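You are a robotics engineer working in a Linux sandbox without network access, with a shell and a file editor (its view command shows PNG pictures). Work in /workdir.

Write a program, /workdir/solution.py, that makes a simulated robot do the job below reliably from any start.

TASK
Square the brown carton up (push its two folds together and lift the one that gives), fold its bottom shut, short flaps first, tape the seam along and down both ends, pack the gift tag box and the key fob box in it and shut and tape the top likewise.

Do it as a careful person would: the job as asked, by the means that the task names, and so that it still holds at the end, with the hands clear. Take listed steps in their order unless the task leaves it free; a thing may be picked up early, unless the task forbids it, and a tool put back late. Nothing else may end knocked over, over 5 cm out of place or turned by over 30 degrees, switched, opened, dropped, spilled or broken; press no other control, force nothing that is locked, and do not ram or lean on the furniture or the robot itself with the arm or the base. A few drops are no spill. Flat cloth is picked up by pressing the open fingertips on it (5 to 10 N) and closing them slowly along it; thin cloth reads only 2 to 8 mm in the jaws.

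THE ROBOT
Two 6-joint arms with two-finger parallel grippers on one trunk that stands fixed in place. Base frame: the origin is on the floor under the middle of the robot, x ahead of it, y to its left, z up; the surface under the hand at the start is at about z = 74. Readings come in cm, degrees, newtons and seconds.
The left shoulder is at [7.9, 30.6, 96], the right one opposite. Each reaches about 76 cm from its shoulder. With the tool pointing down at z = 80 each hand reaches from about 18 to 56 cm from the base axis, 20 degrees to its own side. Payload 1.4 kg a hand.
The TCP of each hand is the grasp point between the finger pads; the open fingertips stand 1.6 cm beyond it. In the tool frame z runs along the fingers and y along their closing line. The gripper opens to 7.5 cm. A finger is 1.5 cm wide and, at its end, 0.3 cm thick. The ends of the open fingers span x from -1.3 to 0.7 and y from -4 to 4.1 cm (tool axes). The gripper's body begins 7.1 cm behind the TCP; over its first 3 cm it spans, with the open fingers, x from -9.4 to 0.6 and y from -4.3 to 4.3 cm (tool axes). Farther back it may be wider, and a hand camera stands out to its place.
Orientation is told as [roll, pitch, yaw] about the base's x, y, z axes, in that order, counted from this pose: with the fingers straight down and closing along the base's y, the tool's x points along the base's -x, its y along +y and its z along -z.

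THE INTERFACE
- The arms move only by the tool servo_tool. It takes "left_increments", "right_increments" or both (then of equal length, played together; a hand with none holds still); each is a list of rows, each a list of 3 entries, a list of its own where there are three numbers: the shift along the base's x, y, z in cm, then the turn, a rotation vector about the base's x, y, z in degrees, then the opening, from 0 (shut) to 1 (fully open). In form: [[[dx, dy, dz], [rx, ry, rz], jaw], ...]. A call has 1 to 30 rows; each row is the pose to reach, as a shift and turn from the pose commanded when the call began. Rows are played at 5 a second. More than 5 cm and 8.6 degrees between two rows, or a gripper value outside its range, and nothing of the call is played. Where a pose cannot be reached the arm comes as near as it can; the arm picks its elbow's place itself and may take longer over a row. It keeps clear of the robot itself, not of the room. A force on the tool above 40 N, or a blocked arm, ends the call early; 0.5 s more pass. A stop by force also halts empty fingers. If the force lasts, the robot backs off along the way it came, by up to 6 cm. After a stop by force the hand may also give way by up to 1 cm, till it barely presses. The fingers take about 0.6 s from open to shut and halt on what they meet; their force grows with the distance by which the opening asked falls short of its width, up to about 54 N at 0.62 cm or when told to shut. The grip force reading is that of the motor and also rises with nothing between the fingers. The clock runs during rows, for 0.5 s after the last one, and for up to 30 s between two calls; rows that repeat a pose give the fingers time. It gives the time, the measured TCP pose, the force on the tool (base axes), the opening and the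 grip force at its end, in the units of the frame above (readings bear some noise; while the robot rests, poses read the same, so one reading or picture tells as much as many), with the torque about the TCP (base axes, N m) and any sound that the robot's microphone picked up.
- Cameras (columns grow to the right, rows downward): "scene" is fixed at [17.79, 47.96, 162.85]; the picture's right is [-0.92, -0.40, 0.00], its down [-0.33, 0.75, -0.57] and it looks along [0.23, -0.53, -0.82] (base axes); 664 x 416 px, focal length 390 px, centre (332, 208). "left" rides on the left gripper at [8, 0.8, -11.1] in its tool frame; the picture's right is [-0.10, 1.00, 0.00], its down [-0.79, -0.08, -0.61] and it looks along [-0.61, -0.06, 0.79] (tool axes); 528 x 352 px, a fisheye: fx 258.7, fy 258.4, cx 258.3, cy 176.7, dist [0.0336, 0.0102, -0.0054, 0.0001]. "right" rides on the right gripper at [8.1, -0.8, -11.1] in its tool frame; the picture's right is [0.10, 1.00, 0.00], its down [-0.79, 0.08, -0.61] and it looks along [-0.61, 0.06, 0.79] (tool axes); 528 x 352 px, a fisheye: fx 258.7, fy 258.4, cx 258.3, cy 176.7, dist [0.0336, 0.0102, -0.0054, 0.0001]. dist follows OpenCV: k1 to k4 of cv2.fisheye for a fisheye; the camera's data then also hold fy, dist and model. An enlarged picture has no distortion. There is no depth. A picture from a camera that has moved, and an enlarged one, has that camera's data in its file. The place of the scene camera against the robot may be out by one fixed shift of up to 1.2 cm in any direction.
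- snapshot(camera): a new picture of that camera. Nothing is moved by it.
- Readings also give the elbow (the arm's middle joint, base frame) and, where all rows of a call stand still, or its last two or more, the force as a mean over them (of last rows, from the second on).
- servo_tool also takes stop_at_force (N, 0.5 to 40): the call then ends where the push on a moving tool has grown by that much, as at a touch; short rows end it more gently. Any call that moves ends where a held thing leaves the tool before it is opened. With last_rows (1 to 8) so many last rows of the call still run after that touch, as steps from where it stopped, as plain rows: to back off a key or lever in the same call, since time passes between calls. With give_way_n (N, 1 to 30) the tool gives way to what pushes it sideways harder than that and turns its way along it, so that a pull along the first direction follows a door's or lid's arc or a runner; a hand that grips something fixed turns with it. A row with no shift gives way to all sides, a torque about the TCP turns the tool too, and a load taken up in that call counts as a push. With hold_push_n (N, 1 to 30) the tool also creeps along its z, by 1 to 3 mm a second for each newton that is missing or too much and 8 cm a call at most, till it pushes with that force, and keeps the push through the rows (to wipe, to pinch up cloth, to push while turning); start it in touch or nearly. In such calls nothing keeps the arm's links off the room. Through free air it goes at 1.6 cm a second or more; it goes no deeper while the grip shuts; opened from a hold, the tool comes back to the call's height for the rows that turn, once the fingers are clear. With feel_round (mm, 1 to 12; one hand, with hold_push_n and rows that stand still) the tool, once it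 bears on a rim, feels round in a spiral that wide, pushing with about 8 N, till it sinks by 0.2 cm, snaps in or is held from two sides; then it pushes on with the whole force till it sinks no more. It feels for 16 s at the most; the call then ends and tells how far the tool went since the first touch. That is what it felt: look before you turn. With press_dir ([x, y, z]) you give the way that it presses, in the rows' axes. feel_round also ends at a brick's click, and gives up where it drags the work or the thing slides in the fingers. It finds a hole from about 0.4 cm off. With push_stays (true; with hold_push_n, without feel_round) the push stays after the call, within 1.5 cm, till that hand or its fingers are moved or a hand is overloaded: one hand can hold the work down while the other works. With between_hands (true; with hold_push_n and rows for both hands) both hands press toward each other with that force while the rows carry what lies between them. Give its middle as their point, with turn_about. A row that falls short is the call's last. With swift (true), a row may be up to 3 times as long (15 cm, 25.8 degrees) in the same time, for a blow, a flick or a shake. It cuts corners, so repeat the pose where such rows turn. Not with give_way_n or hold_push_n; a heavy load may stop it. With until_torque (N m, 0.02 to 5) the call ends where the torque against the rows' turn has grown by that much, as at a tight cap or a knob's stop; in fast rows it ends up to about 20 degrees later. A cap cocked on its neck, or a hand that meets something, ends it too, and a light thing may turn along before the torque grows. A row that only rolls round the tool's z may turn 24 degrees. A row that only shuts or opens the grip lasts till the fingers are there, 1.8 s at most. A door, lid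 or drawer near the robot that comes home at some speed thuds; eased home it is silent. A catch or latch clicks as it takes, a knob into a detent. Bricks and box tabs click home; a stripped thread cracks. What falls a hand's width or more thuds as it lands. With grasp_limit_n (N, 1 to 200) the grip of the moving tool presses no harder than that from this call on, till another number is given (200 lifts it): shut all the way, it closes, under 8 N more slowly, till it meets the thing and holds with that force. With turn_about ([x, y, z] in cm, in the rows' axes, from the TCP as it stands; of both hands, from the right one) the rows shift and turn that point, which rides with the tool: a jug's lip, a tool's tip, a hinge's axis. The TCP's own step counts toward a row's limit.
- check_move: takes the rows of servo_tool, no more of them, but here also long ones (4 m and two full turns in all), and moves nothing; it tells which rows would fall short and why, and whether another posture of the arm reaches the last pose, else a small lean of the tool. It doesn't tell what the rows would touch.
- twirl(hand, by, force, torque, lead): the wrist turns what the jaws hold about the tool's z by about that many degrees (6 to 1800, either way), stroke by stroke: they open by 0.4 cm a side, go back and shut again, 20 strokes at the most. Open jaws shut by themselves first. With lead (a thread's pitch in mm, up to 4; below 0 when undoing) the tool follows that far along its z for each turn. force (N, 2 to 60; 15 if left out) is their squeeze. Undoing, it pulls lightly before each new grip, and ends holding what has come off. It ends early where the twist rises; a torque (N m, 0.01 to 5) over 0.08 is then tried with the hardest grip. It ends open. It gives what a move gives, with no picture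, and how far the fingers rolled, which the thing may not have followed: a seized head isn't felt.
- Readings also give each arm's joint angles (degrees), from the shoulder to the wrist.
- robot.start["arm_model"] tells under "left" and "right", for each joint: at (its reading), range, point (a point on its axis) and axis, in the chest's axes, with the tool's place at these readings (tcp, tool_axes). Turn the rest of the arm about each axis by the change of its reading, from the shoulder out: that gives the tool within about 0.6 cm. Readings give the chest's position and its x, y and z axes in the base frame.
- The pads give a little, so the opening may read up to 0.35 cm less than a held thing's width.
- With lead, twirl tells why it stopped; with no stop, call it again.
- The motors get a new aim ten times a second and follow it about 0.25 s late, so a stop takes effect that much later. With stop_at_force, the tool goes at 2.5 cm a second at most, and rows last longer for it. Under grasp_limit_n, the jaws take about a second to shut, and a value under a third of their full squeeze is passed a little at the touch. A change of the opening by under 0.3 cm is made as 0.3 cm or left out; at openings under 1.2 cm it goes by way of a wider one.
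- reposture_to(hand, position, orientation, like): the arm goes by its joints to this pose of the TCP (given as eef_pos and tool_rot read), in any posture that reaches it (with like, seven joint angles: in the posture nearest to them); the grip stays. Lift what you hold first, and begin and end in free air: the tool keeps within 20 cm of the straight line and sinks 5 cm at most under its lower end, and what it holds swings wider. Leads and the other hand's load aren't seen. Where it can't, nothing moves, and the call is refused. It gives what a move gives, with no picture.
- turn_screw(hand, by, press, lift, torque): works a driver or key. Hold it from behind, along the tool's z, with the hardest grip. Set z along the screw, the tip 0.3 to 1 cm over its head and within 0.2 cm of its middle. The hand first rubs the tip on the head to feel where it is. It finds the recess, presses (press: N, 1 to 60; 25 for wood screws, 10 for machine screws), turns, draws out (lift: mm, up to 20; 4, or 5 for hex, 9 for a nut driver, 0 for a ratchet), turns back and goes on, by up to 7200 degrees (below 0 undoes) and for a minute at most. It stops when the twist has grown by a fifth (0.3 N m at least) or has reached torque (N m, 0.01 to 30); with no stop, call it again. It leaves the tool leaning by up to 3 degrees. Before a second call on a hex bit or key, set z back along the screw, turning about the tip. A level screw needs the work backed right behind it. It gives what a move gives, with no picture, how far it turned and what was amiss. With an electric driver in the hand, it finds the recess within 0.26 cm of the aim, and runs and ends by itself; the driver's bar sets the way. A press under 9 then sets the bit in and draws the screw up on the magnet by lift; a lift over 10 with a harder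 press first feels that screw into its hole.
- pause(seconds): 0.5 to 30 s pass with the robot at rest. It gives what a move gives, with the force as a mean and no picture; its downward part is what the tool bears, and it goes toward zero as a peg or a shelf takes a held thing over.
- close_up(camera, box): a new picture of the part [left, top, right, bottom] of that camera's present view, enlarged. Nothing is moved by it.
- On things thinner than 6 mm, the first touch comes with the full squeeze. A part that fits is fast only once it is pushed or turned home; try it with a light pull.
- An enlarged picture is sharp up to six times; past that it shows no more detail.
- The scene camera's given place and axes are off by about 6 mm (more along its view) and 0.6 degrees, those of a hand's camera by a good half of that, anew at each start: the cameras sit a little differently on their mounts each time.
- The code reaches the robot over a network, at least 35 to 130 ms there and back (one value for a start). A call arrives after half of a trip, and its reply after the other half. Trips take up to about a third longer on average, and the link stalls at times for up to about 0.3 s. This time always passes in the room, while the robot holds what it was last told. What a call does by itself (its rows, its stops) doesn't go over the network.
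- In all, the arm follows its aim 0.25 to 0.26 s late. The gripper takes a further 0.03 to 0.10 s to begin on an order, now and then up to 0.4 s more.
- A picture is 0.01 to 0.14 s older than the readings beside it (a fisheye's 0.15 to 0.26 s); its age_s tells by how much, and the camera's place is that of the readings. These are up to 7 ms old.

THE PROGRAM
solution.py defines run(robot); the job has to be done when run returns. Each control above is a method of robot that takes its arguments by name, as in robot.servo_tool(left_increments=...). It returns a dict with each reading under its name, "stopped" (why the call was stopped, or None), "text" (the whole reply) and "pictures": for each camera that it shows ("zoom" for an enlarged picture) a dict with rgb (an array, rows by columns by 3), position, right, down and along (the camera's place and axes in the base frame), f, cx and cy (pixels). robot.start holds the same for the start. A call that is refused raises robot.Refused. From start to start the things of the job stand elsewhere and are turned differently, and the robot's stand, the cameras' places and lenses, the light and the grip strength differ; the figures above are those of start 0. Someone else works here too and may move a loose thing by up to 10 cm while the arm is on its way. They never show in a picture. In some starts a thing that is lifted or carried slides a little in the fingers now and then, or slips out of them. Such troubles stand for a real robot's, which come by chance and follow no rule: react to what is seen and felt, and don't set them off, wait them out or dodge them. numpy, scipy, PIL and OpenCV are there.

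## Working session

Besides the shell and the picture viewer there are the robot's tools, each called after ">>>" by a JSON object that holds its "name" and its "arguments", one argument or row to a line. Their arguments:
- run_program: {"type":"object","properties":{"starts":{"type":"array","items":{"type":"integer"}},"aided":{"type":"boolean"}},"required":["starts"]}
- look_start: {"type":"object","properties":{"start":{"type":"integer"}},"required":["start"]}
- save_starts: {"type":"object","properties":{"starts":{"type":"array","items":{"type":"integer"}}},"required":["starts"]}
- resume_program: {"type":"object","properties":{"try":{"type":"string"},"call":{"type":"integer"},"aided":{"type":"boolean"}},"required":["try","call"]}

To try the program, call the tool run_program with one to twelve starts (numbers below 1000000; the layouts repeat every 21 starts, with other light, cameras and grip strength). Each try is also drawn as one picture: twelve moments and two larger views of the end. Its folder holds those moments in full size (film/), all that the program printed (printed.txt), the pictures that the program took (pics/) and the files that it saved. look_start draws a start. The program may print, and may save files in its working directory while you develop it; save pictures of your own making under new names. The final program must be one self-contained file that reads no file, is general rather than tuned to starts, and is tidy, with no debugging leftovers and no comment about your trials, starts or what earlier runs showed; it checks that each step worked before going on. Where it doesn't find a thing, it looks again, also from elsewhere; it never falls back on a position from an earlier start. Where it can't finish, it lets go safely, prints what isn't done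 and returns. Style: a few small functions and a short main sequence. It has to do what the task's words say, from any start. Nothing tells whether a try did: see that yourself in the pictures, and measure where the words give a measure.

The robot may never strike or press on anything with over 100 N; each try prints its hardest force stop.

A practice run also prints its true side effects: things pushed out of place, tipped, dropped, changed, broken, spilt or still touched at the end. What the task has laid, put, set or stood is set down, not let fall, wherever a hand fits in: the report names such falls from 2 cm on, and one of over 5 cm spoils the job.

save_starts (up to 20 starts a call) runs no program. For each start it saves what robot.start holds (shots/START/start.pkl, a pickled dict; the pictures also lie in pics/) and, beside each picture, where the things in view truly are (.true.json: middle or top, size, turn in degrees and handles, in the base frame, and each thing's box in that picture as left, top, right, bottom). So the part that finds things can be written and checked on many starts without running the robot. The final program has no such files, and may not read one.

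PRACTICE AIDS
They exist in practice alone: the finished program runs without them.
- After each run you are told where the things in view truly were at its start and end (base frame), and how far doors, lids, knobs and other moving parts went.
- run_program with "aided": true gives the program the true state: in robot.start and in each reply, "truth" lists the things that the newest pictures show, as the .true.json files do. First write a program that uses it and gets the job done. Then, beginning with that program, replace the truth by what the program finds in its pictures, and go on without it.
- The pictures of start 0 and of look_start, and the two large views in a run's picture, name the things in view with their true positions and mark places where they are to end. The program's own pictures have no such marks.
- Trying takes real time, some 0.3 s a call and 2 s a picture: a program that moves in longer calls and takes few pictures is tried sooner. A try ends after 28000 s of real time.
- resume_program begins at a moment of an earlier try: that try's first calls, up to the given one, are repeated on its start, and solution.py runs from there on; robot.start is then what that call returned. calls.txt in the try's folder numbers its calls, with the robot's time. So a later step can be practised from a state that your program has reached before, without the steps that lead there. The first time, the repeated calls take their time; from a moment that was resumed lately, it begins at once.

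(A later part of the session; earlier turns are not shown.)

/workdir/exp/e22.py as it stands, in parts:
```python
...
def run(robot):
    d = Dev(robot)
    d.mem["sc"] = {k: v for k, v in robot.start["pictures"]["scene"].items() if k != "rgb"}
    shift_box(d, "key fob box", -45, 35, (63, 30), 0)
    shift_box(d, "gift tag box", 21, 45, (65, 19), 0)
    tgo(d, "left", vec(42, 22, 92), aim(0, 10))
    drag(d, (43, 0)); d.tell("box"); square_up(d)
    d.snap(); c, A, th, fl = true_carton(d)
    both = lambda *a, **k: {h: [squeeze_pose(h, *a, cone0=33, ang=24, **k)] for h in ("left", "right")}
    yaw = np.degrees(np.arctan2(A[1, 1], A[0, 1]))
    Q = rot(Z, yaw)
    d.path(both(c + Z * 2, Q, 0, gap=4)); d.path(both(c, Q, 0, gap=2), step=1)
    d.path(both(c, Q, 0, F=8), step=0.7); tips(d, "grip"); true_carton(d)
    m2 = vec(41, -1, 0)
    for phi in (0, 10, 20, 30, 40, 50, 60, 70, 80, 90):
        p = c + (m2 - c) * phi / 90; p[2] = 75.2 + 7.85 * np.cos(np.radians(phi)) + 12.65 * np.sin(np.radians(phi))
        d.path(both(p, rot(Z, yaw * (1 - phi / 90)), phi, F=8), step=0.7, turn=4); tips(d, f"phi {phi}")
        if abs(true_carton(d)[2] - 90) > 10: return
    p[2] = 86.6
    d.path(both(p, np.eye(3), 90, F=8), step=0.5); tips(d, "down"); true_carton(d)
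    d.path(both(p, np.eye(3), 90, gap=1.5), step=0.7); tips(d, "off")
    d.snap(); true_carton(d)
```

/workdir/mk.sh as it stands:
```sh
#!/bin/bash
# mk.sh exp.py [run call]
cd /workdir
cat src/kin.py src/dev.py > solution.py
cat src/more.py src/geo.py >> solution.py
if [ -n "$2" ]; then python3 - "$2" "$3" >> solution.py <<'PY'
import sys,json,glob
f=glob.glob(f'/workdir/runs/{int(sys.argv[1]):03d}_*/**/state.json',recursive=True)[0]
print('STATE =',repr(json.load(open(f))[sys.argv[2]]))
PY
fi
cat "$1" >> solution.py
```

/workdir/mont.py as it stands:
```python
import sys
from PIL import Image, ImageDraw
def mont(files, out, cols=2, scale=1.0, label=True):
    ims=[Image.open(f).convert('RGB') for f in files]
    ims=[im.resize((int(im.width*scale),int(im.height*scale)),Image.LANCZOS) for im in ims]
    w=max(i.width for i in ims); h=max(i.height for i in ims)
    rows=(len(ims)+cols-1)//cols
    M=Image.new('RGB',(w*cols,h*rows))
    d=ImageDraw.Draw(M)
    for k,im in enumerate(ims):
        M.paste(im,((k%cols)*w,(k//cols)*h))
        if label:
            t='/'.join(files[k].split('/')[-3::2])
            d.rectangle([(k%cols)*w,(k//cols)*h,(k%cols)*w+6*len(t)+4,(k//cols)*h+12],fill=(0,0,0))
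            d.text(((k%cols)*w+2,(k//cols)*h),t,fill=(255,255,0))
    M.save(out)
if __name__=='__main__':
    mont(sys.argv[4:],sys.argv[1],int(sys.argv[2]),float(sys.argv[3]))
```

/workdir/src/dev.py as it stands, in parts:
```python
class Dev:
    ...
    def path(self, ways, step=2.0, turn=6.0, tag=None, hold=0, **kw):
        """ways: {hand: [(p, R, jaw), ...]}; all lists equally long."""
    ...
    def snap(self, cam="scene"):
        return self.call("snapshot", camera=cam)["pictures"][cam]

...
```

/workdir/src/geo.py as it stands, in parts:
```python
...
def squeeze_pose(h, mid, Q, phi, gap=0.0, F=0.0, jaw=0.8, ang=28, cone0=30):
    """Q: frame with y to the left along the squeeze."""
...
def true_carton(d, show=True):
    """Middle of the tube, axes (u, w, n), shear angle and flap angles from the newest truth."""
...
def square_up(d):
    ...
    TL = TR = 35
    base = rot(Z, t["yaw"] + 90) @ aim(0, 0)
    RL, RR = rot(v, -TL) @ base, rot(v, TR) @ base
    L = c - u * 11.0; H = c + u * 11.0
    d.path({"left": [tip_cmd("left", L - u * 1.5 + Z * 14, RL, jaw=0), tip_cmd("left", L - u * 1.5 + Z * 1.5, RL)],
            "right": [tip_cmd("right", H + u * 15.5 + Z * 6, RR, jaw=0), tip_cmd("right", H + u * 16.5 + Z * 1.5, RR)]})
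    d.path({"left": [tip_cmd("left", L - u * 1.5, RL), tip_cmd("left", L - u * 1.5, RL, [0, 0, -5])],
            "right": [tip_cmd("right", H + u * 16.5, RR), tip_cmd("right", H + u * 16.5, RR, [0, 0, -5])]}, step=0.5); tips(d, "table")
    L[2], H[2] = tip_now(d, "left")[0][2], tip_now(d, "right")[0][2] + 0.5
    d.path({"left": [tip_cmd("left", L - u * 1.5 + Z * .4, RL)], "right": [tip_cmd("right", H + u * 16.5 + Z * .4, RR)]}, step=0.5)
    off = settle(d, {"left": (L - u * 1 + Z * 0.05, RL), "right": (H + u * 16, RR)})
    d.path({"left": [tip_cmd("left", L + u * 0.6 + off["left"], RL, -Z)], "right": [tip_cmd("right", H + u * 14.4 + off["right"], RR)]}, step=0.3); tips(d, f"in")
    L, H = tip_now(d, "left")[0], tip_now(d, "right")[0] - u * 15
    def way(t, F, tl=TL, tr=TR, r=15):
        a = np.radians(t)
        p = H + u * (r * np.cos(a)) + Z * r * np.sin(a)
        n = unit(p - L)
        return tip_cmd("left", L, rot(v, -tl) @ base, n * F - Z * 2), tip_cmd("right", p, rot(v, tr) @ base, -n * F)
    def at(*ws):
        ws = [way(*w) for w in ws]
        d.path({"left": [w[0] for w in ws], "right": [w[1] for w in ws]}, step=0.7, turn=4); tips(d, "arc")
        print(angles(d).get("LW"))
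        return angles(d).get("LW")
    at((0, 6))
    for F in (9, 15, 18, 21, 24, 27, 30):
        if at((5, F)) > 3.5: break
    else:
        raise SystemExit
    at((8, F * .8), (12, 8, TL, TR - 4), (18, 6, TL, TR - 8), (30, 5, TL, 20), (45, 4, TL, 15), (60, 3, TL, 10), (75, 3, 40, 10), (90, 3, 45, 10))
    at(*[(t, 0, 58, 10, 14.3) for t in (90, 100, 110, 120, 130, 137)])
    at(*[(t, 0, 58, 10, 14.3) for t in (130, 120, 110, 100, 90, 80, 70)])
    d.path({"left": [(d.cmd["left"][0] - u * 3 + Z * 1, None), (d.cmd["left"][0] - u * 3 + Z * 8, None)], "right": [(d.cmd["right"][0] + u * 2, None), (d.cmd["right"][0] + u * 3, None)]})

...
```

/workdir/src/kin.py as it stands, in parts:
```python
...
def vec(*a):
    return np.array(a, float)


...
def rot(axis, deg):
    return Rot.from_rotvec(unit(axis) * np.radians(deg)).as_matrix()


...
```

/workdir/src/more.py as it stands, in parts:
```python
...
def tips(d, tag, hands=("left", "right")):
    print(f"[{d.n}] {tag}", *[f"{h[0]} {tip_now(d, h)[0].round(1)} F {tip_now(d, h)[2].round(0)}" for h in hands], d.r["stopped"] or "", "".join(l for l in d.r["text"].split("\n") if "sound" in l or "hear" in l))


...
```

>>> {"name": "resume_program", "arguments": {
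  "try": "runs/041_start13",
  "call": 18,
  "aided": true
}}

```text
start 13: the program ran to its end; ended at 301 s after 199 calls; force stops 0; side effects: carton is still touched; carton right is still touched; picture: runs/042_start13/film.png
truly, at the start (base frame, cm): brown carton middle [45.3, -11.9, 74.2], turned -90.0 degrees; gift tag box middle [62.5, 8.4, 77.7], turned -69.0 degrees; brown carton inside top [40.9, -11.9, 81.8], turned -90.0 degrees; key fob box middle [48.1, 21.5, 77.0], turned -135.0 degrees; brown carton back bottom flap middle [36.4, -26.9, 75.1], turned to 0.0 degrees (shut 90.0, open 0.0); brown carton back wall middle [45.3, -26.9, 75.1], turned to 178.0 degrees (shut 90.0, open 0.0); brown carton back top flap middle [54.2, -27.0, 75.1], turned to 0.0 degrees (shut 90.0, open 0.0); blue tape gun middle [59.5, -46.9, 76.9], turned -22.0 degrees
truly, at the end (base frame, cm): brown carton middle [43.8, 5.1, 74.2], turned -93.0 degrees; gift tag box middle [64.8, 18.5, 77.7], turned -91.0 degrees; brown carton inside top [39.3, 5.3, 81.9], turned -93.0 degrees; key fob box middle [62.7, 29.5, 77.0], turned -91.0 degrees; brown carton left wall middle [44.0, 8.6, 74.9], turned to 2.0 degrees (shut 90.0, open 0.0); brown carton right wall middle [42.7, -13.4, 74.4], turned to 2.0 degrees (shut 90.0, open 0.0); brown carton left top flap middle [52.4, 8.1, 74.9], turned to 0.0 degrees (shut 90.0, open 0.0); brown carton back wall middle [42.9, -9.9, 75.1], turned to 178.0 degrees (shut 90.0, open 0.0); brown carton right bottom flap middle [34.2, -12.9, 74.4], turned to 0.3 degrees (shut 90.0, open 0.0); brown carton left bottom flap middle [35.5, 9.1, 74.9], turned to -0.0 degrees (shut 90.0, open 0.0); brown carton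 front top flap middle [52.6, 4.6, 74.2], turned to 0.3 degrees (shut 90.0, open 0.0); brown carton back top flap middle [51.8, -10.4, 75.1], turned to 0.0 degrees (shut 90.0, open 0.0); brown carton back bottom flap middle [34.0, -9.4, 75.1], turned to 0.0 degrees (shut 90.0, open 0.0); brown carton front bottom flap middle [34.9, 5.6, 74.2], turned to 0.4 degrees (shut 90.0, open 0.0); blue tape gun middle [59.5, -46.9, 76.9], turned -22.0 degrees; yellow t-shirt middle [85.4, 22.3, 76.2], its own corners (two of the hem, then the upper outer ends) [[80.3, 20.0, 74.3], [85.8, 22.9, 74.2], [88.6, 16.1, 74.1], [81.0, 33.8, 74.1]], the middle of its top edge [89.9, 25.8, 74.2], 22% lying open
truly, parts that move: brown carton back bottom flap turns from 90 (shut) to 0 (open) degrees: 0 at the start, 0 to 0 on the way, 0 at the end; brown carton back wall turns from 90 (shut) to 0 (open) degrees: 178 at the start, 172.9 to 178 on the way, 178 at the end; brown carton back top flap turns from 90 (shut) to 0 (open) degrees: 0 at the start, 0 to 0 on the way, 0 at the end; brown carton left wall turns from 90 (shut) to 0 (open) degrees: 2 at the start, 2 to 7.1 on the way, 2 at the end; brown carton left top flap turns from 90 (shut) to 0 (open) degrees: 0 at the start, 0 to 0 on the way, 0 at the end; brown carton left bottom flap turns from 90 (shut) to 0 (open) degrees: 0 at the start, 0 to 0 on the way, -0 at the end; brown carton front top flap turns from 90 (shut) to 0 (open) degrees: 0 at the start, 0 to 0.4 on the way, 0.3 at the end; brown carton front bottom flap turns from 90 (shut) to 0 (open) degrees: 0 at the start, 0 to 0.6 on the way, 0.4 at the end
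[38] HL 0 HR 0.3 start 2.0 z 0.07 0.39 loaded 0.12 0.36 F 32 -> 2.0 [ -1.5 -29.6   0.3] [2.0, 28.0, 0.0] [-1.5, -29.1, 1.1] 
[60] HL 0 HR 0.4 start 2.0 z 0.03 0.11 loaded 0.12 0.16 F 32 -> 2.0 [ -1.3 -29.4   0.2] [0.7, 28.5, 0.1] [-0.5, -29.0, 0.5] 
[82] HL 0 HR 0.5 start 2.0 z 0.01 0.20 loaded 0.11 0.28 F 32 -> 2.0 [ -1.6 -29.7   1. ] [2.0, 28.1, -1.5] [-2.7, -27.5, 1.4] 
[94] HL 0 HR 0.6 start 2.0 z 0.04 0.58 loaded 0.19 0.77 F 12 -> 5.5 [ -0.7 -10.6  -0.1] [3.3, 10.4, 0.0] [-0.3, -11.7, -0.4] 
[109] HL 0 HR 0.7 start 2.0 z 0.05 0.60 loaded 0.09 0.66 F 18 -> 6.9 [ -1.1 -16.6   0.6] [-0.9, 15.4, 0.6] [-1.9, -17.1, 0.5] 
[121] HL 0 HR 0.8 start 2.0 z 0.03 0.54 loaded 0.10 0.75 F 12 -> 5.2 [ -0.5 -10.2  -0.7] [2.1, 9.7, 2.3] [0.3, -10.4, 0.3] 
[132] HL 0 HR 0.9 start 2.0 z 0.02 0.72 loaded 0.06 0.85 F 14 -> 7.1 [ -0.6 -12.8   0.6] [-0.3, 14.3, 2.4] [1.0, -12.3, 0.4] 
[154] HL 0.1 HR 0.55 start 2.0 z 0.06 0.43 loaded 0.14 0.47 F 32 -> 2.0 [ -1.2 -29.7   0.3] [3.3, 29.1, 0.9] [-1.9, -28.2, 2.7] 
[172] HL 0.2 HR 0.55 start 2.0 z 0.24 0.47 loaded 0.31 0.61 F 26 -> 6.8 [ -1.4 -24.4   0.4] [-0.2, 23.4, -0.5] [-2.4, -22.6, 0.5] 
[190] HL 0.3 HR 0.55 start 2.0 z 0.26 0.47 loaded 0.29 0.54 F 24 -> 6.0 [ -1.  -22.3  -0. ] [1.2, 22.7, -3.6] [-2.2, -21.2, 0.8] 
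[202] HL 0.3 HR 0.8 start 2.0 z 0.23 0.80 loaded 0.37 0.79 F 12 -> 5.3 [ -0.5 -10.7  -1. ] [2.8, 11.2, -1.1] [0.7, -11.2, -1.5] 
[214] HL 0 HR 0.55 start 2.0 z -0.01 0.61 loaded 0.12 0.62 F 12 -> 5.6 [ -0.5 -10.6  -0.3] [2.3, 10.2, 0.4] [0.5, -11.0, -0.9]
```

```bash
cd /workdir
sed -i 's/tip_now(d, "right")\[0\]\[2\] + 0.5$/tip_now(d, "right")[0][2] + 0.75/; s/for F in (9, 15, 18, 21, 24, 27, 30)/for F in (15, 20, 26)/' src/geo.py; grep -n "0.75" src/geo.py; ./mk.sh exp/e22.py
```

```text
105:    L[2], H[2] = tip_now(d, "left")[0][2], tip_now(d, "right")[0][2] + 0.75
```

>>> {"name": "run_program", "arguments": {
  "starts": [13],
  "aided": true
}}

```text
start 13: the program ran to its end; ended at 96 s after 38 calls; force stops 0; side effects: carton right is still touched; carton left is still touched; picture: runs/043_start13/film.png
truly, at the start (base frame, cm): brown carton middle [45.3, -11.9, 74.2], turned -90.0 degrees; gift tag box middle [62.5, 8.4, 77.7], turned -69.0 degrees; brown carton inside top [40.9, -11.9, 81.8], turned -90.0 degrees; key fob box middle [48.1, 21.5, 77.0], turned -135.0 degrees; brown carton back bottom flap middle [36.4, -26.9, 75.1], turned to 0.0 degrees (shut 90.0, open 0.0); brown carton back wall middle [45.3, -26.9, 75.1], turned to 178.0 degrees (shut 90.0, open 0.0); brown carton back top flap middle [54.2, -27.0, 75.1], turned to 0.0 degrees (shut 90.0, open 0.0); blue tape gun middle [59.5, -46.9, 76.9], turned -22.0 degrees
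truly, at the end (base frame, cm): brown carton middle [42.3, -0.4, 77.3], turned -83.0 degrees; gift tag box middle [64.8, 18.5, 77.7], turned -91.0 degrees; brown carton inside top [37.6, 1.2, 84.7], turned -83.0 degrees; key fob box middle [62.5, 29.4, 77.0], turned -91.0 degrees; brown carton right wall middle [43.7, -12.4, 88.0], turned to 62.3 degrees (shut 90.0, open 0.0); brown carton left wall middle [41.2, 8.9, 81.8], turned to 62.3 degrees (shut 90.0, open 0.0); brown carton right bottom flap middle [35.3, -13.4, 88.0], turned to -0.0 degrees (shut 90.0, open 0.0); brown carton left top flap middle [49.7, 9.8, 81.7], turned to 1.3 degrees (shut 90.0, open 0.0); brown carton left bottom flap middle [32.8, 7.9, 81.8], turned to 0.0 degrees (shut 90.0, open 0.0); brown carton right top flap middle [52.2, -11.4, 88.0], turned to -0.0 degrees (shut 90.0, open 0.0); brown carton back wall middle [42.6, -3.1, 92.4], turned to 117.7 degrees (shut 90.0, open 0.0); brown carton back bottom flap middle [33.8, -4.2, 92.4], turned to 0.0 degrees (shut 90.0, open 0.0); brown carton back top flap middle [51.5, -2.1, 92.4], turned to -0.4 degrees (shut 90.0, open 0.0); brown carton front top flap middle [51.1, 0.7, 77.4], turned to 1.2 degrees (shut 90.0, open 0.0); brown carton front bottom flap middle [33.5, -1.5, 77.3], turned to 0.4 degrees (shut 90.0, open 0.0); blue tape gun middle [59.5, -46.9, 76.9], turned -22.0 degrees
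truly, parts that move: brown carton back bottom flap turns from 90 (shut) to 0 (open) degrees: 0 at the start, 0 to 0 on the way, 0 at the end; brown carton back wall turns from 90 (shut) to 0 (open) degrees: 178 at the start, 45 to 178 on the way, 117.7 at the end; brown carton back top flap turns from 90 (shut) to 0 (open) degrees: 0 at the start, -0.4 to 0 on the way, -0.4 at the end; brown carton left wall turns from 90 (shut) to 0 (open) degrees: 2 at the start, 2 to 135 on the way, 62.3 at the end; brown carton left top flap turns from 90 (shut) to 0 (open) degrees: 0 at the start, 0 to 2.9 on the way, 1.3 at the end; brown carton left bottom flap turns from 90 (shut) to 0 (open) degrees: 0 at the start, 0 to 0 on the way, 0 at the end; brown carton front top flap turns from 90 (shut) to 0 (open) degrees: 0 at the start, 0 to 1.2 on the way, 1.2 at the end; brown carton front bottom flap turns from 90 (shut) to 0 (open) degrees: 0 at the start, 0 to 0.4 on the way, 0.4 at the end
[14] dragged r [42.7 -7.3 75.3] F [ 0. -2.  6.]  
{'centre': [42.7, -0.2, 74.2], 'yaw': -90.0, 'tilt': 0}
      gift tag box {'centre': [64.8, 18.5, 77.7], 'yaw': -91.0, 'tilt': 0, 'foot_top_z': [74.0, 81.5]}
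      key fob box {'centre': [62.5, 29.4, 77.0], 'yaw': -91.0, 'tilt': 0, 'foot_top_z': [74.0, 80.0]}
[18] table l [42.3 12.8 73.5] F [-0.  0.  3.] r [ 42.8 -27.9  74. ] F [ 0. -0.  4.]  
[24] in l [42.8 11.2 73.5] F [-0.  4.  5.] r [ 42.7 -25.7  75.1] F [-0. -1. -0.]  
[25] arc l [42.8 11.1 73.6] F [0. 6. 2.] r [ 42.5 -25.5  75.1] F [-0. -5. -1.]  
2.0
[26] arc l [42.8 10.9 73.7] F [ 0. 14.  1.] r [ 42.3 -25.1  76.1] F [ -0. -13.  -0.]  
5.5
[28] arc l [43.1 11.5 73.6] F [0. 4. 1.] r [ 42.8 -10.9  89.9] F [ 0. -2.  1.]  
87.9
[29] arc l [43.  11.6 73.5] F [0. 2. 2.] r [42.5 -1.3 85.8] F [-0. -2.  4.]  
135.0
[30] arc l [43.  11.6 73.5] F [0. 2. 2.] r [ 42.4 -15.7  88.7] F [-0. -0.  1.]  
73.9
   [32] carton [42.3 -2.8 81.5] u [-0.02 -1.    0.  ] w [ 1.   -0.02  0.  ] th 70.9 {} res 0.07 10
[35] grip l [42.5  8.3 81.8] F [-1.  8.  1.] r [ 42.4 -14.1  82.3] F [ -3. -10.   3.]  
   [35] carton [42.6 -2.9 81.9] u [ 0. -1. -0.] w [1. 0. 0.] th 88.6 {} res 0.08 10
[36] phi 0 l [42.2  8.4 82.5] F [-1.  8.  0.] r [ 42.1 -14.1  82.8] F [-1. -8.  0.]  
   [36] carton [42.4 -2.9 82.5] u [ 0.01 -1.   -0.01] w [ 1.    0.01 -0.02] th 89.1 {} res 0.06 10
[37] phi 10 l [42.1  8.6 84.6] F [-0.  7. -0.] r [ 41.7 -14.   84.8] F [-2. -9.  1.]  
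   [37] carton [41.9 -2.7 84.4] u [-0.01 -1.   -0.02] w [ 0.98 -0.   -0.19] th 89.4 {} res 0.06 10
[38] phi 20 l [41.7  7.9 87.2] F [ 1.  3. -0.] r [ 41.3 -12.8  86.7] F [ 1. -2. -2.]  
   [38] carton [42.5 -1.8 84.8] u [ 0.11 -0.95  0.29] w [ 0.99  0.12 -0.  ] th 62.4 {} res 0.08 10
```

```bash
cd /workdir; cat > exp/e25.py <<'EOF'
SID = 13
def run(robot):
    d = Dev(robot)
    d.snap()
    c = vec(42.3, -2.8, 83)
    both = lambda *a, **k: {h: [squeeze_pose(h, *a, cone0=33, ang=24, **k)] for h in ("left", "right")}
    Q = rot(Z, -1)
    for dd in ([0, 0, 3], [0, 0, 6], [4, 3, 6], [-2, 0, 6], [0, 0, 3]):
        d.path(both(c + dd, Q, 0, F=8), step=0.7, turn=4); tips(d, f"{dd}")
        if abs(true_carton(d)[2] - 90) > 10: return
    for phi in range(2, 40, 2):
        d.path(both(c + dd, Q, phi, F=8), step=0.7, turn=1); tips(d, f"phi {phi}")
        if abs(true_carton(d)[2] - 90) > 10: break
    d.snap("left"); d.snap("right"); d.snap()
EOF
./mk.sh exp/e25.py 43 36
```

```text
(no output)
```

>>> {"name": "resume_program", "arguments": {
  "try": "runs/043_start13",
  "call": 36,
  "aided": true
}}

```text
start 13: the program ran to its end; ended at 119 s after 25 calls; force stops 0; side effects: carton right is still touched; carton left is still touched; picture: runs/044_start13/film.png
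truly, at the start (base frame, cm): brown carton middle [45.3, -11.9, 74.2], turned -90.0 degrees; gift tag box middle [62.5, 8.4, 77.7], turned -69.0 degrees; brown carton inside top [40.9, -11.9, 81.8], turned -90.0 degrees; key fob box middle [48.1, 21.5, 77.0], turned -135.0 degrees; brown carton back bottom flap middle [36.4, -26.9, 75.1], turned to 0.0 degrees (shut 90.0, open 0.0); brown carton back wall middle [45.3, -26.9, 75.1], turned to 178.0 degrees (shut 90.0, open 0.0); brown carton back top flap middle [54.2, -27.0, 75.1], turned to 0.0 degrees (shut 90.0, open 0.0); blue tape gun middle [59.5, -46.9, 76.9], turned -22.0 degrees
truly, at the end (base frame, cm): brown carton middle [42.6, -0.5, 77.8], turned -87.0 degrees; gift tag box middle [64.8, 18.5, 77.7], turned -91.0 degrees; key fob box middle [62.5, 29.4, 77.0], turned -91.0 degrees; brown carton right wall middle [43.3, -12.8, 88.9], turned to 56.3 degrees (shut 90.0, open 0.0); brown carton left wall middle [42.1, 8.3, 81.7], turned to 56.3 degrees (shut 90.0, open 0.0); brown carton right bottom flap middle [34.8, -13.3, 88.8], turned to -0.0 degrees (shut 90.0, open 0.0); brown carton left bottom flap middle [33.6, 7.8, 81.7], turned to 0.0 degrees (shut 90.0, open 0.0); brown carton left top flap middle [50.5, 8.7, 81.6], turned to 1.3 degrees (shut 90.0, open 0.0); brown carton right top flap middle [51.8, -12.3, 88.8], turned to -0.0 degrees (shut 90.0, open 0.0); brown carton back wall middle [42.8, -4.0, 92.7], turned to 123.7 degrees (shut 90.0, open 0.0); brown carton back bottom flap middle [33.9, -4.6, 92.7], turned to 0.0 degrees (shut 90.0, open 0.0); brown carton front bottom flap middle [33.7, -1.0, 77.9], turned to 1.0 degrees (shut 90.0, open 0.0); brown carton front top flap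 middle [51.4, 0.1, 77.9], turned to 1.2 degrees (shut 90.0, open 0.0); brown carton back top flap middle [51.7, -3.5, 92.7], turned to -0.4 degrees (shut 90.0, open 0.0); blue tape gun middle [59.5, -46.9, 76.9], turned -22.0 degrees; leaflet middle [86.3, -10.6, 87.3], turned -100.0 degrees
truly, parts that move: brown carton back bottom flap turns from 90 (shut) to 0 (open) degrees: 0 at the start, 0 to 0 on the way, 0 at the end; brown carton back wall turns from 90 (shut) to 0 (open) degrees: 178 at the start, 45 to 178 on the way, 123.7 at the end; brown carton back top flap turns from 90 (shut) to 0 (open) degrees: 0 at the start, -0.4 to 0 on the way, -0.4 at the end; brown carton left wall turns from 90 (shut) to 0 (open) degrees: 2 at the start, 2 to 135 on the way, 56.3 at the end; brown carton left top flap turns from 90 (shut) to 0 (open) degrees: 0 at the start, 0 to 2.9 on the way, 1.3 at the end; brown carton left bottom flap turns from 90 (shut) to 0 (open) degrees: 0 at the start, 0 to 0 on the way, 0 at the end; brown carton front top flap turns from 90 (shut) to 0 (open) degrees: 0 at the start, 0 to 1.2 on the way, 1.2 at the end; brown carton front bottom flap turns from 90 (shut) to 0 (open) degrees: 0 at the start, 0 to 1.1 on the way, 1 at the end
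5] F [ 0.  7. -0.] r [ 41.9 -14.   85.5] F [-0. -7. -1.]  
   [45] carton [42.2 -2.8 85.2] u [-0.   -1.   -0.02] w [ 0.99  0.   -0.12] th 90.1 {} res 0.07 10
[46] phi 8 l [42.3  8.4 85.5] F [ 1.  7. -0.] r [ 41.9 -14.1  85.5] F [-0. -7.  0.]  
   [46] carton [42.2 -2.8 85.2] u [-0.   -1.   -0.02] w [ 0.99 -0.   -0.15] th 90.2 {} res 0.06 10
[47] phi 10 l [42.4  8.4 85.4] F [ 1.  6. -0.] r [ 41.9 -14.1  85.6] F [-0. -7. -0.]  
   [47] carton [42.3 -2.8 85.2] u [-0.01 -1.   -0.02] w [ 0.98 -0.   -0.18] th 90.1 {} res 0.06 10
[48] phi 12 l [42.3  8.4 85.4] F [ 1.  6. -1.] r [ 41.9 -14.1  85.5] F [-0. -7. -0.]  
   [48] carton [42.2 -2.8 85.2] u [-0.01 -1.   -0.02] w [ 0.98 -0.   -0.22] th 90.0 {} res 0.07 10
[49] phi 14 l [42.3  8.4 85.5] F [ 1.  6. -1.] r [ 42.  -14.1  85.7] F [-0. -7. -0.]  
   [49] carton [41.9 -2.8 81.9] u [-0.01 -1.   -0.  ] w [ 1.   -0.01  0.  ] th 88.7 {} res 0.07 10
[50] phi 16 l [42.5  8.3 86. ] F [-0.  7.  0.] r [ 42.  -14.1  85.7] F [-0. -7. -0.]  
   [50] carton [42.  -2.8 81.9] u [-0. -1. -0.] w [ 1. -0.  0.] th 88.3 {} res 0.06 10
[51] phi 18 l [42.5  8.4 85.9] F [0. 7. 0.] r [ 42.  -14.1  85.6] F [ 0. -7.  0.]  
   [51] carton [42.  -2.7 81.9] u [ 0. -1. -0.] w [1. 0. 0.] th 87.9 {} res 0.07 10
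[52] phi 20 l [42.4  8.4 85.8] F [0. 7. 0.] r [ 42.  -14.1  85.6] F [-0. -7. -0.]  
   [52] carton [42.1 -2.7 81.9] u [ 0.01 -1.   -0.  ] w [1.   0.01 0.  ] th 87.7 {} res 0.08 10
[53] phi 22 l [42.4  8.3 85.8] F [1. 7. 1.] r [ 42.1 -14.1  85.7] F [ 1. -7. -0.]  
   [53] carton [42.1 -2.7 81.9] u [ 0.01 -1.   -0.  ] w [1.   0.01 0.  ] th 87.6 {} res 0.08 10
[54] phi 24 l [42.4  8.4 85.9] F [0. 7. 0.] r [ 42.1 -14.1  85.7] F [ 0. -7. -0.]  
   [54] carton [42.1 -2.7 81.9] u [ 0. -1. -0.] w [1. 0. 0.] th 87.3 {} res 0.08 10
[55] phi 26 l [42.5  8.3 86. ] F [0. 7. 0.] r [ 42.1 -14.2  85.7] F [-0. -7. -0.]  
   [55] carton [42.1 -2.7 81.9] u [ 0.01 -1.   -0.  ] w [1.   0.01 0.  ] th 86.9 {} res 0.08 10
[56] phi 28 l [42.4  8.3 86. ] F [1. 7. 0.] r [ 42.1 -14.2  85.7] F [-0. -8.  0.]  
   [56] carton [42.1 -2.7 81.8] u [ 0.01 -1.   -0.  ] w [1.   0.01 0.  ] th 86.8 {} res 0.06 10
[57] phi 30 l [42.3  8.2 86.2] F [-0.  8.  1.] r [ 42.1 -14.2  85.7] F [-0. -8. -0.]  
   [57] carton [42.3 -2.6 82.1] u [ 0.02 -1.    0.03] w [1.   0.02 0.  ] th 82.6 {} res 0.07 10
[58] phi 32 l [41.5  6.9 87.1] F [-0.  2.  1.] r [ 41.3 -12.7  86.5] F [ 0. -2. -0.]  
   [58] carton [42.7 -2.3 85.3] u [ 0.06 -0.94  0.33] w [ 1.    0.06 -0.  ] th 56.3 {} res 0.07 10
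```

```bash
cd /workdir; head -18 runs/044_start13/printed.txt; python3 mont.py tmp/m.png 3 0.9 $(ls runs/044_start13/pics/*.png | tail -3)
```

```text
[38] [0, 0, 3] l [42.2  8.4 85.6] F [-0.  7. -0.] r [ 42.  -14.1  85.6] F [-1. -8. -0.]  
   [38] carton [42.3 -2.9 85.4] u [ 0.   -1.   -0.02] w [ 1.    0.   -0.02] th 89.9 {} res 0.08 10
[39] [0, 0, 6] l [42.3  8.4 88.6] F [ 0.  7. -0.] r [ 42.  -14.1  88.6] F [-0. -7. -0.]  
   [39] carton [42.3 -2.8 88.2] u [ 0.   -1.   -0.02] w [ 1.    0.   -0.02] th 90.1 {} res 0.07 10
[40] [4, 3, 6] l [46.3 11.4 88.6] F [ 0.  7. -0.] r [ 46.  -11.1  88.8] F [-1. -8. -0.]  
   [40] carton [46.3  0.1 88.5] u [-0.   -1.   -0.01] w [ 1.   -0.   -0.01] th 89.9 {} res 0.06 10
[41] [-2, 0, 6] l [40.3  8.5 88.6] F [-1.  8. -0.] r [ 40.1 -14.1  88.7] F [ 0. -7. -1.]  
   [41] carton [40.4 -2.8 88.3] u [ 0.   -1.   -0.01] w [ 1.    0.01 -0.02] th 89.6 {} res 0.06 10
[42] [0, 0, 3] l [42.4  8.4 85.4] F [ 1.  6. -1.] r [ 42.  -14.1  85.6] F [-0. -7. -0.]  
   [42] carton [42.3 -2.8 85.3] u [-0.01 -1.   -0.01] w [ 1.   -0.   -0.02] th 89.7 {} res 0.06 10
[43] phi 2 l [42.3  8.4 85.4] F [ 0.  7. -0.] r [ 42.  -14.   85.6] F [ 0. -7. -0.]  
   [43] carton [42.3 -2.8 85.2] u [-0.   -1.   -0.01] w [ 1.   -0.   -0.05] th 89.9 {} res 0.06 10
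[44] phi 4 l [42.3  8.4 85.4] F [ 0.  7. -0.] r [ 42.  -14.1  85.5] F [-0. -7. -1.]  
   [44] carton [42.3 -2.8 85.2] u [-0.   -1.   -0.02] w [ 1.   -0.   -0.09] th 90.1 {} res 0.06 10
[45] phi 6 l [42.3  8.5 85.5] F [ 0.  7. -0.] r [ 41.9 -14.   85.5] F [-0. -7. -1.]  
   [45] carton [42.2 -2.8 85.2] u [-0.   -1.   -0.02] w [ 0.99  0.   -0.12] th 90.1 {} res 0.07 10
[46] phi 8 l [42.3  8.4 85.5] F [ 1.  7. -0.] r [ 41.9 -14.1  85.5] F [-0. -7.  0.]  
   [46] carton [42.2 -2.8 85.2] u [-0.   -1.   -0.02] w [ 0.99 -0.   -0.15] th 90.2 {} res 0.06 10
```

View /workdir/tmp/m.png

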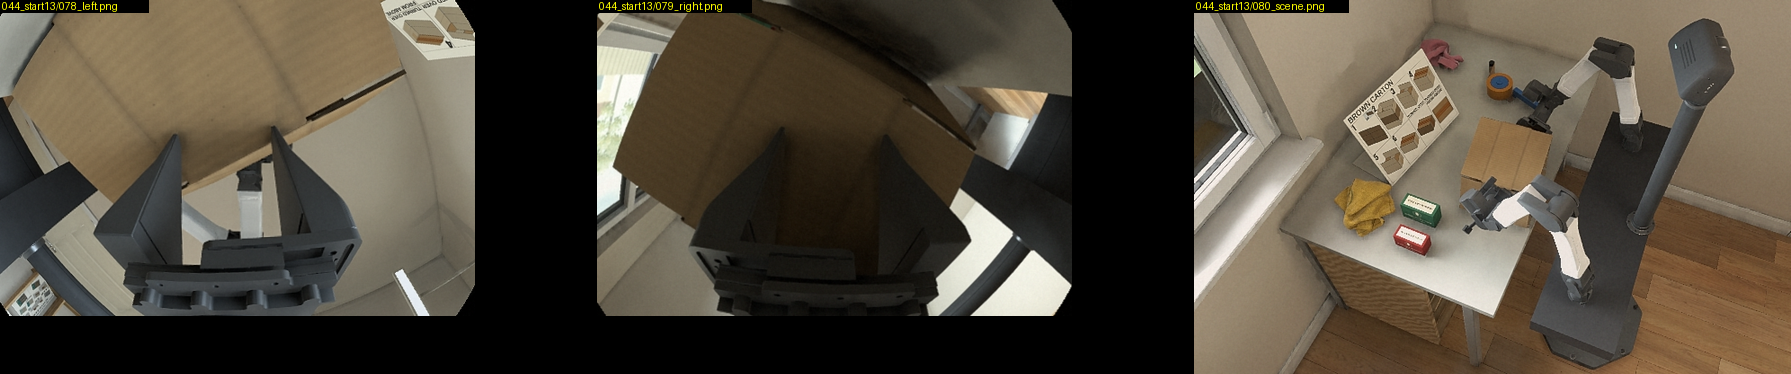

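```bash
cd /workdir; cat > exp/e26.py <<'EOF'
SID = 13
def run(robot):
    d = Dev(robot)
    d.snap()
    def both(c, Q, phi, jl=.8, jr=.8, **k):
        return {"left": [squeeze_pose("left", c, Q, phi * (jl > 0), cone0=33, ang=24, jaw=jl, **k)], "right": [squeeze_pose("right", c, Q, phi * (jr > 0), cone0=33, ang=24, jaw=jr, **k)]}
    c = vec(42.3, -2.8, 85.6); Q = rot(Z, -1)
    d.path(both(c + Z * 1.5, Q, 16, F=8), step=.7); print("lift after slip"); true_carton(d)
    d.path(both(c, Q, 16, F=8), step=.7)
    d.path(both(c, Q, 16, gap=3), step=.7)
    for cfg in (dict(F=16), dict(F=8, jl=0), dict(F=8, sign=-1), dict(F=8, jr=0), dict(F=4)):
        sign = cfg.pop("sign", 1)
        c, A, th, fl = true_carton(d)
        if abs(A[2, 2]) < .95: break
        Q = rot(Z, np.degrees(np.arctan2(A[1, 1], A[0, 1]))); c[2] = 81.85
        free = {k: v for k, v in cfg.items() if k != "F"}
        d.path(both(c, Q, 0, gap=3.5, **free), hold=3); d.path(both(c, Q, 0, **cfg), step=.7)
        g = vec(44, -2, 86.5); Q = np.eye(3)
        d.path(both(g, Q, 0, **cfg), step=.7)
        for phi in range(0, 26 if sign > 0 else 16, 3):
            d.path(both(g, Q, phi * sign, **cfg), step=.7, turn=1.5)
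            c2, A, th, fl = true_carton(d, False)
            if c2[2] < 85: break
        print(f"[{d.n}]", cfg, sign, "phi", phi, c2, A[:, 1], th); tips(d, "")
        if c2[2] > 85:
            d.path(both(g, Q, 0, **cfg), step=.7, turn=3); d.path(both(g - Z * 4.4, Q, 0, **cfg), step=.7); phi = 0; g = g - Z * 4.4
        d.path(both(g, Q, phi * sign, gap=3.5, **free), step=.7)
EOF
./mk.sh exp/e26.py 44 50
```

```text
(no output)
```

>>> {"name": "resume_program", "arguments": {
  "try": "runs/044_start13",
  "call": 50,
  "aided": true
}}

```text
start 13: the program ran to its end; ended at 188 s after 53 calls; force stops 0; side effects: none; picture: runs/045_start13/film.png
truly, at the start (base frame, cm): brown carton middle [45.3, -11.9, 74.2], turned -90.0 degrees; gift tag box middle [62.5, 8.4, 77.7], turned -69.0 degrees; brown carton inside top [40.9, -11.9, 81.8], turned -90.0 degrees; key fob box middle [48.1, 21.5, 77.0], turned -135.0 degrees; brown carton back bottom flap middle [36.4, -26.9, 75.1], turned to 0.0 degrees (shut 90.0, open 0.0); brown carton back wall middle [45.3, -26.9, 75.1], turned to 178.0 degrees (shut 90.0, open 0.0); brown carton back top flap middle [54.2, -27.0, 75.1], turned to 0.0 degrees (shut 90.0, open 0.0); blue tape gun middle [59.5, -46.9, 76.9], turned -22.0 degrees
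truly, at the end (base frame, cm): brown carton middle [44.4, -1.1, 74.2], turned -87.0 degrees; gift tag box middle [64.8, 18.5, 77.7], turned -91.0 degrees; key fob box middle [62.5, 29.4, 77.0], turned -91.0 degrees; brown carton right wall middle [45.1, -13.9, 81.7], turned to 77.7 degrees (shut 90.0, open 0.0); brown carton left wall middle [43.8, 8.4, 81.7], turned to 77.7 degrees (shut 90.0, open 0.0); brown carton right bottom flap middle [36.6, -14.4, 81.6], turned to -0.0 degrees (shut 90.0, open 0.0); brown carton left top flap middle [52.3, 8.9, 81.7], turned to 1.2 degrees (shut 90.0, open 0.0); brown carton right top flap middle [53.6, -13.4, 81.6], turned to -0.0 degrees (shut 90.0, open 0.0); brown carton left bottom flap middle [35.3, 8.0, 81.7], turned to 0.0 degrees (shut 90.0, open 0.0); brown carton back wall middle [44.5, -4.3, 89.2], turned to 102.3 degrees (shut 90.0, open 0.0); brown carton back bottom flap middle [35.7, -4.8, 89.2], turned to 0.0 degrees (shut 90.0, open 0.0); brown carton back top flap middle [53.4, -3.8, 89.2], turned to -0.4 degrees (shut 90.0, open 0.0); brown carton front top flap middle [53.2, -0.6, 74.3], turned to 1.3 degrees (shut 90.0, open 0.0); brown carton front bottom flap middle [35.5, -1.6, 74.2], turned to 0.8 degrees (shut 90.0, open 0.0); blue tape gun middle [59.5, -46.9, 76.9], turned -22.0 degrees; leaflet middle [86.3, -10.6, 87.3], turned -100.0 degrees
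truly, parts that move: brown carton back bottom flap turns from 90 (shut) to 0 (open) degrees: 0 at the start, 0 to 0 on the way, 0 at the end; brown carton back wall turns from 90 (shut) to 0 (open) degrees: 178 at the start, 89.8 to 178 on the way, 102.3 at the end; brown carton back top flap turns from 90 (shut) to 0 (open) degrees: 0 at the start, -0.4 to 0 on the way, -0.4 at the end; brown carton left wall turns from 90 (shut) to 0 (open) degrees: 89.1 at the start, 68.1 to 90.2 on the way, 77.7 at the end; brown carton right wall turns from 90 (shut) to 0 (open) degrees: 89.1 at the start, 68.1 to 90.2 on the way, 77.7 at the end; brown carton right bottom flap turns from 90 (shut) to 0 (open) degrees: -0 at the start, -0 to -0 on the way, -0 at the end; brown carton left top flap turns from 90 (shut) to 0 (open) degrees: 1.3 at the start, 1.2 to 1.3 on the way, 1.2 at the end; brown carton left bottom flap turns from 90 (shut) to 0 (open) degrees: 0 at the start, 0 to 0 on the way, 0 at the end
lift after slip
   [52] carton [42.1 -2.7 81.9] u [ 0.02 -1.    0.  ] w [1.   0.02 0.  ] th 87.4 {} res 0.06 12
   [54] carton [42.6 -3.8 81.7] u [ 0.04 -1.    0.  ] w [1.   0.04 0.  ] th 77.8 {} res 0.07 12
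[60] {'F': 16} 1 phi 6 [44.6  -2.   84.99] [ 0.99  0.01 -0.16] 87.2
[60]  l [43.3  9.  85.8] F [-1. 15. -1.] r [ 43.9 -13.1  86.2] F [  0. -14.  -0.]  
   [61] carton [43.1 -2.4 81.7] u [ 0.08 -1.   -0.  ] w [1.   0.08 0.  ] th 77.7 {} res 0.06 12
[70] {'F': 8, 'jl': 0} 1 phi 15 [44.3  -1.94 84.93] [ 0.97  0.06 -0.24] 87.2
[70]  l [43.4  9.3 85.9] F [-2.  9.  0.] r [ 43.9 -13.3  86. ] F [ 1. -7. -0.]  
   [71] carton [44.8 -2.2 81.7] u [ 0.1 -1.   0. ] w [1.  0.1 0. ] th 77.7 {} res 0.07 12
[80] {'F': 8} -1 phi 15 [44.71 -2.04 85.71] [0.98 0.02 0.2 ] 85.9
[80]  l [43.7  9.2 85.9] F [-1.  7. -1.] r [ 44.2 -13.3  86.6] F [-0. -7.  0.]  
   [83] carton [44.3 -3.4 81.7] u [-0.01 -1.   -0.  ] w [ 1.   -0.01  0.  ] th 77.7 {} res 0.06 12
[92] {'F': 8, 'jr': 0} 1 phi 15 [43.79 -1.61 83.85] [ 1.    0.07 -0.  ] 68.1
[92]  l [43.2  8.8 86.1] F [-0.  6. -1.] r [ 43.8 -12.9  86.5] F [-0. -6. -0.]  
   [93] carton [43.2 -0.6 81.4] u [ 0.06 -1.   -0.  ] w [1.   0.06 0.  ] th 70.0 {} res 0.09 12
[102] {'F': 4} 1 phi 15 [44.52 -1.7  81.84] [1.   0.05 0.  ] 86.2
[102]  l [44.   9.3 86.1] F [ 0.  3. -0.] r [ 43.9 -13.4  86. ] F [ 0. -3. -0.]
```

```bash
cd /workdir; cat > exp/e27.py <<'EOF'
SID = 13
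def run(robot):
    d = Dev(robot)
    d.snap()
    def both(c, Q, phi, cone0=33, **k):
        return {h: [squeeze_pose(h, c, Q, phi, cone0=cone0, ang=24, **k)] for h in ("left", "right")}
    for name, z, axis, top, cone0 in (("neg", 87, -Y, 27, 55), ("yaw", 85, Z, 12, 33), ("roll", 88, X, 18, 33), ("high", 91, Y, 27, 33)):
        c, A, th, fl = true_carton(d)
        if abs(A[2, 2]) < .95: break
        Q = rot(Z, np.degrees(np.arctan2(A[1, 1], A[0, 1]))); c[2] = 81.85
        d.path(both(c, Q, 0, cone0, gap=3.5), hold=3); d.path(both(c, Q, 0, cone0, F=8), step=.7)
        g = vec(44, -1, z)
        d.path(both(g, np.eye(3), 0, cone0, F=8), step=.7)
        z0 = true_carton(d, False)[0][2]
        for phi in range(0, top + 1, 3):
            Q = rot(axis, phi)
            try: w = both(g, Q, 0, cone0, F=8)
            except AssertionError as e: print(e); break
            d.path(w, step=.7, turn=1.5)
            c2, A, th, fl = true_carton(d, False)
            print("   ", phi, c2, A[:, 0], A[:, 1], th)
            if c2[2] < z0 - 1: break
        print(f"[{d.n}]", name, "phi", phi); tips(d, "")
        d.path(both(g, np.eye(3), 0, cone0, F=8), step=.7, turn=3); g[2] = 82.1; d.path(both(g, np.eye(3), 0, cone0, F=8), step=.7)
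        d.path(both(g, np.eye(3), 0, cone0, gap=3.5), step=.7)
EOF
./mk.sh exp/e27.py 45 103
```

```text
(no output)
```

>>> {"name": "resume_program", "arguments": {
  "try": "runs/045_start13",
  "call": 103,
  "aided": true
}}

```text
start 13: the program crashed; ended at 213 s after 18 calls; force stops 0; side effects: none; picture: runs/046_start13/film.png
truly, at the start (base frame, cm): brown carton middle [45.3, -11.9, 74.2], turned -90.0 degrees; gift tag box middle [62.5, 8.4, 77.7], turned -69.0 degrees; brown carton inside top [40.9, -11.9, 81.8], turned -90.0 degrees; key fob box middle [48.1, 21.5, 77.0], turned -135.0 degrees; brown carton back bottom flap middle [36.4, -26.9, 75.1], turned to 0.0 degrees (shut 90.0, open 0.0); brown carton back wall middle [45.3, -26.9, 75.1], turned to 178.0 degrees (shut 90.0, open 0.0); brown carton back top flap middle [54.2, -27.0, 75.1], turned to 0.0 degrees (shut 90.0, open 0.0); blue tape gun middle [59.5, -46.9, 76.9], turned -22.0 degrees
truly, at the end (base frame, cm): brown carton middle [44.9, 2.5, 74.2], turned -81.0 degrees; gift tag box middle [64.8, 18.5, 77.7], turned -91.0 degrees; key fob box middle [62.5, 29.4, 77.0], turned -91.0 degrees; brown carton right wall middle [47.1, -11.2, 81.3], turned to 68.6 degrees (shut 90.0, open 0.0); brown carton left wall middle [43.6, 10.9, 81.4], turned to 68.6 degrees (shut 90.0, open 0.0); brown carton left top flap middle [52.0, 12.2, 81.4], turned to 1.1 degrees (shut 90.0, open 0.0); brown carton right top flap middle [55.5, -9.8, 81.3], turned to -0.0 degrees (shut 90.0, open 0.0); brown carton right bottom flap middle [38.7, -12.4, 81.3], turned to 1.3 degrees (shut 90.0, open 0.0); brown carton left bottom flap middle [35.2, 9.5, 81.4],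 turned to 0.0 degrees (shut 90.0, open 0.0); brown carton back wall middle [45.8, -2.8, 88.5], turned to 111.4 degrees (shut 90.0, open 0.0); brown carton back top flap middle [54.5, -1.4, 88.5], turned to -0.4 degrees (shut 90.0, open 0.0); brown carton back bottom flap middle [37.0, -4.2, 88.5], turned to -0.2 degrees (shut 90.0, open 0.0); brown carton front top flap middle [53.7, 4.0, 74.2], turned to 1.1 degrees (shut 90.0, open 0.0); brown carton front bottom flap middle [36.1, 1.1, 74.2], turned to 0.8 degrees (shut 90.0, open 0.0); blue tape gun middle [59.5, -46.9, 76.9], turned -22.0 degrees; leaflet middle [86.3, -10.6, 87.3], turned -100.0 degrees
truly, parts that move: brown carton back bottom flap turns from 90 (shut) to 0 (open) degrees: 0 at the start, -0.2 to 0 on the way, -0.2 at the end; brown carton back wall turns from 90 (shut) to 0 (open) degrees: 178 at the start, 90.2 to 178 on the way, 111.4 at the end; brown carton back top flap turns from 90 (shut) to 0 (open) degrees: 0 at the start, -0.4 to 0 on the way, -0.4 at the end; brown carton right wall turns from 90 (shut) to 0 (open) degrees: 88.3 at the start, 52.1 to 89.8 on the way, 68.6 at the end; brown carton left wall turns from 90 (shut) to 0 (open) degrees: 88.3 at the start, 52.1 to 89.8 on the way, 68.6 at the end; brown carton left top flap turns from 90 (shut) to 0 (open) degrees: 1.3 at the start, 1.1 to 1.3 on the way, 1.1 at the end; brown carton right bottom flap turns from 90 (shut) to 0 (open) degrees: -0 at the start, -0 to 3.8 on the way, 1.3 at the end; brown carton right top flap turns from 90 (shut) to 0 (open) degrees: -0 at the start, -0 to -0 on the way, -0 at the end
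   [104] carton [44.4 -2.7 81.7] u [ 0.06 -1.   -0.  ] w [1.   0.06 0.  ] th 77.7 {} res 0.06 12
    0 [44.64 -0.83 87.24] [ 0.11 -0.86  0.5 ] [ 0.99  0.12 -0.  ] 52.1
    3 [44.61 -0.71 87.23] [ 0.1  -0.86  0.5 ] [ 0.99  0.11 -0.  ] 53.2
    6 [44.55 -0.69 87.25] [ 0.09 -0.86  0.5 ] [0.99 0.1  0.  ] 53.5
    9 [44.53 -0.67 87.26] [ 0.09 -0.86  0.5 ] [ 0.99  0.1  -0.  ] 53.6
    12 [44.5  -0.73 87.26] [ 0.08 -0.86  0.5 ] [ 1.   0.1 -0. ] 53.5
    15 [44.47 -0.73 87.29] [ 0.08 -0.86  0.5 ] [ 1.    0.09 -0.  ] 53.4
    18 [44.34 -0.79 87.29] [ 0.07 -0.86  0.5 ] [ 1.    0.08 -0.  ] 53.2
    21 [44.31 -0.81 87.26] [ 0.06 -0.86  0.5 ] [ 1.    0.07 -0.  ] 53.4
    24 [44.31 -0.8  87.29] [ 0.06 -0.86  0.5 ] [ 1.    0.07 -0.  ] 53.1
    27 [44.22 -0.81 87.27] [ 0.05 -0.86  0.5 ] [ 1.    0.06 -0.  ] 52.9
[117] neg phi 27
[117]  l [42.5  8.4 87.9] F [-1.  2.  1.] r [ 42.8 -10.5  87.5] F [ 0. -1. -0.]  
   [120] carton [45.3 -0.1 81.3] u [ 0.16 -0.99  0.  ] w [ 0.99  0.16 -0.  ] th 68.6 {} res 0.07 12
Traceback (most recent call last):
  File "solution.py", line 575, in run
    d.path(both(c, Q, 0, cone0, gap=3.5), hold=3); d.path(both(c, Q, 0, cone0, F=8), step=.7)
                                                          ~~~~^^^^^^^^^^^^^^^^^^^^^
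  File "solution.py", line 570, in both
    return {h: [squeeze_pose(h, c, Q, phi, cone0=cone0, ang=24, **k)] for h in ("left", "right")}
                ~~~~~~~~~~~~^^^^^^^^^^^^^^^^^^^^^^^^^^^^^^^^^^^^^^^^
  File "solution.py", line 478, in squeeze_pose
    return (*loaded(h, tip - R @ vec(-0.6, 0, 1.6), R, [(tip, y * F)]), jaw)
             ~~~~~~^^^^^^^^^^^^^^^^^^^^^^^^^^^^^^^^^^^^^^^^^^^^^^^^^^^
  File "solution.py", line 340, in loaded
    assert np.all(qc > LIMITS[:, 0]) and np.all(qc < LIMITS[:, 1]), ("limit", qc)
           ^^^^^^^^^^^^^^^^^^^^^^^^^^^^^^^^^^^^^^^^^^^^^^^^^^^^^^^
AssertionError: ('limit', array([-15.15,  41.1 , 151.3 , -88.32,  49.45,  72.13]))
```

```bash
cd /workdir; sed -e 's/^SID = 13/SID = 0; CAL[0] = {"left": np.zeros(6), "right": np.zeros(6)}\nimport builtins\n_p = print\ndef print(*a, **k):\n    if not any(t in str(a[0]) for t in ("arc", " in", "phi", "table", "dragged")): _p(*a, **k)/' exp/e22.py > exp/e28.py; sed -i 's/; d.tell("box")//' exp/e28.py; ./mk.sh exp/e28.py
```

```text
(no output)
```

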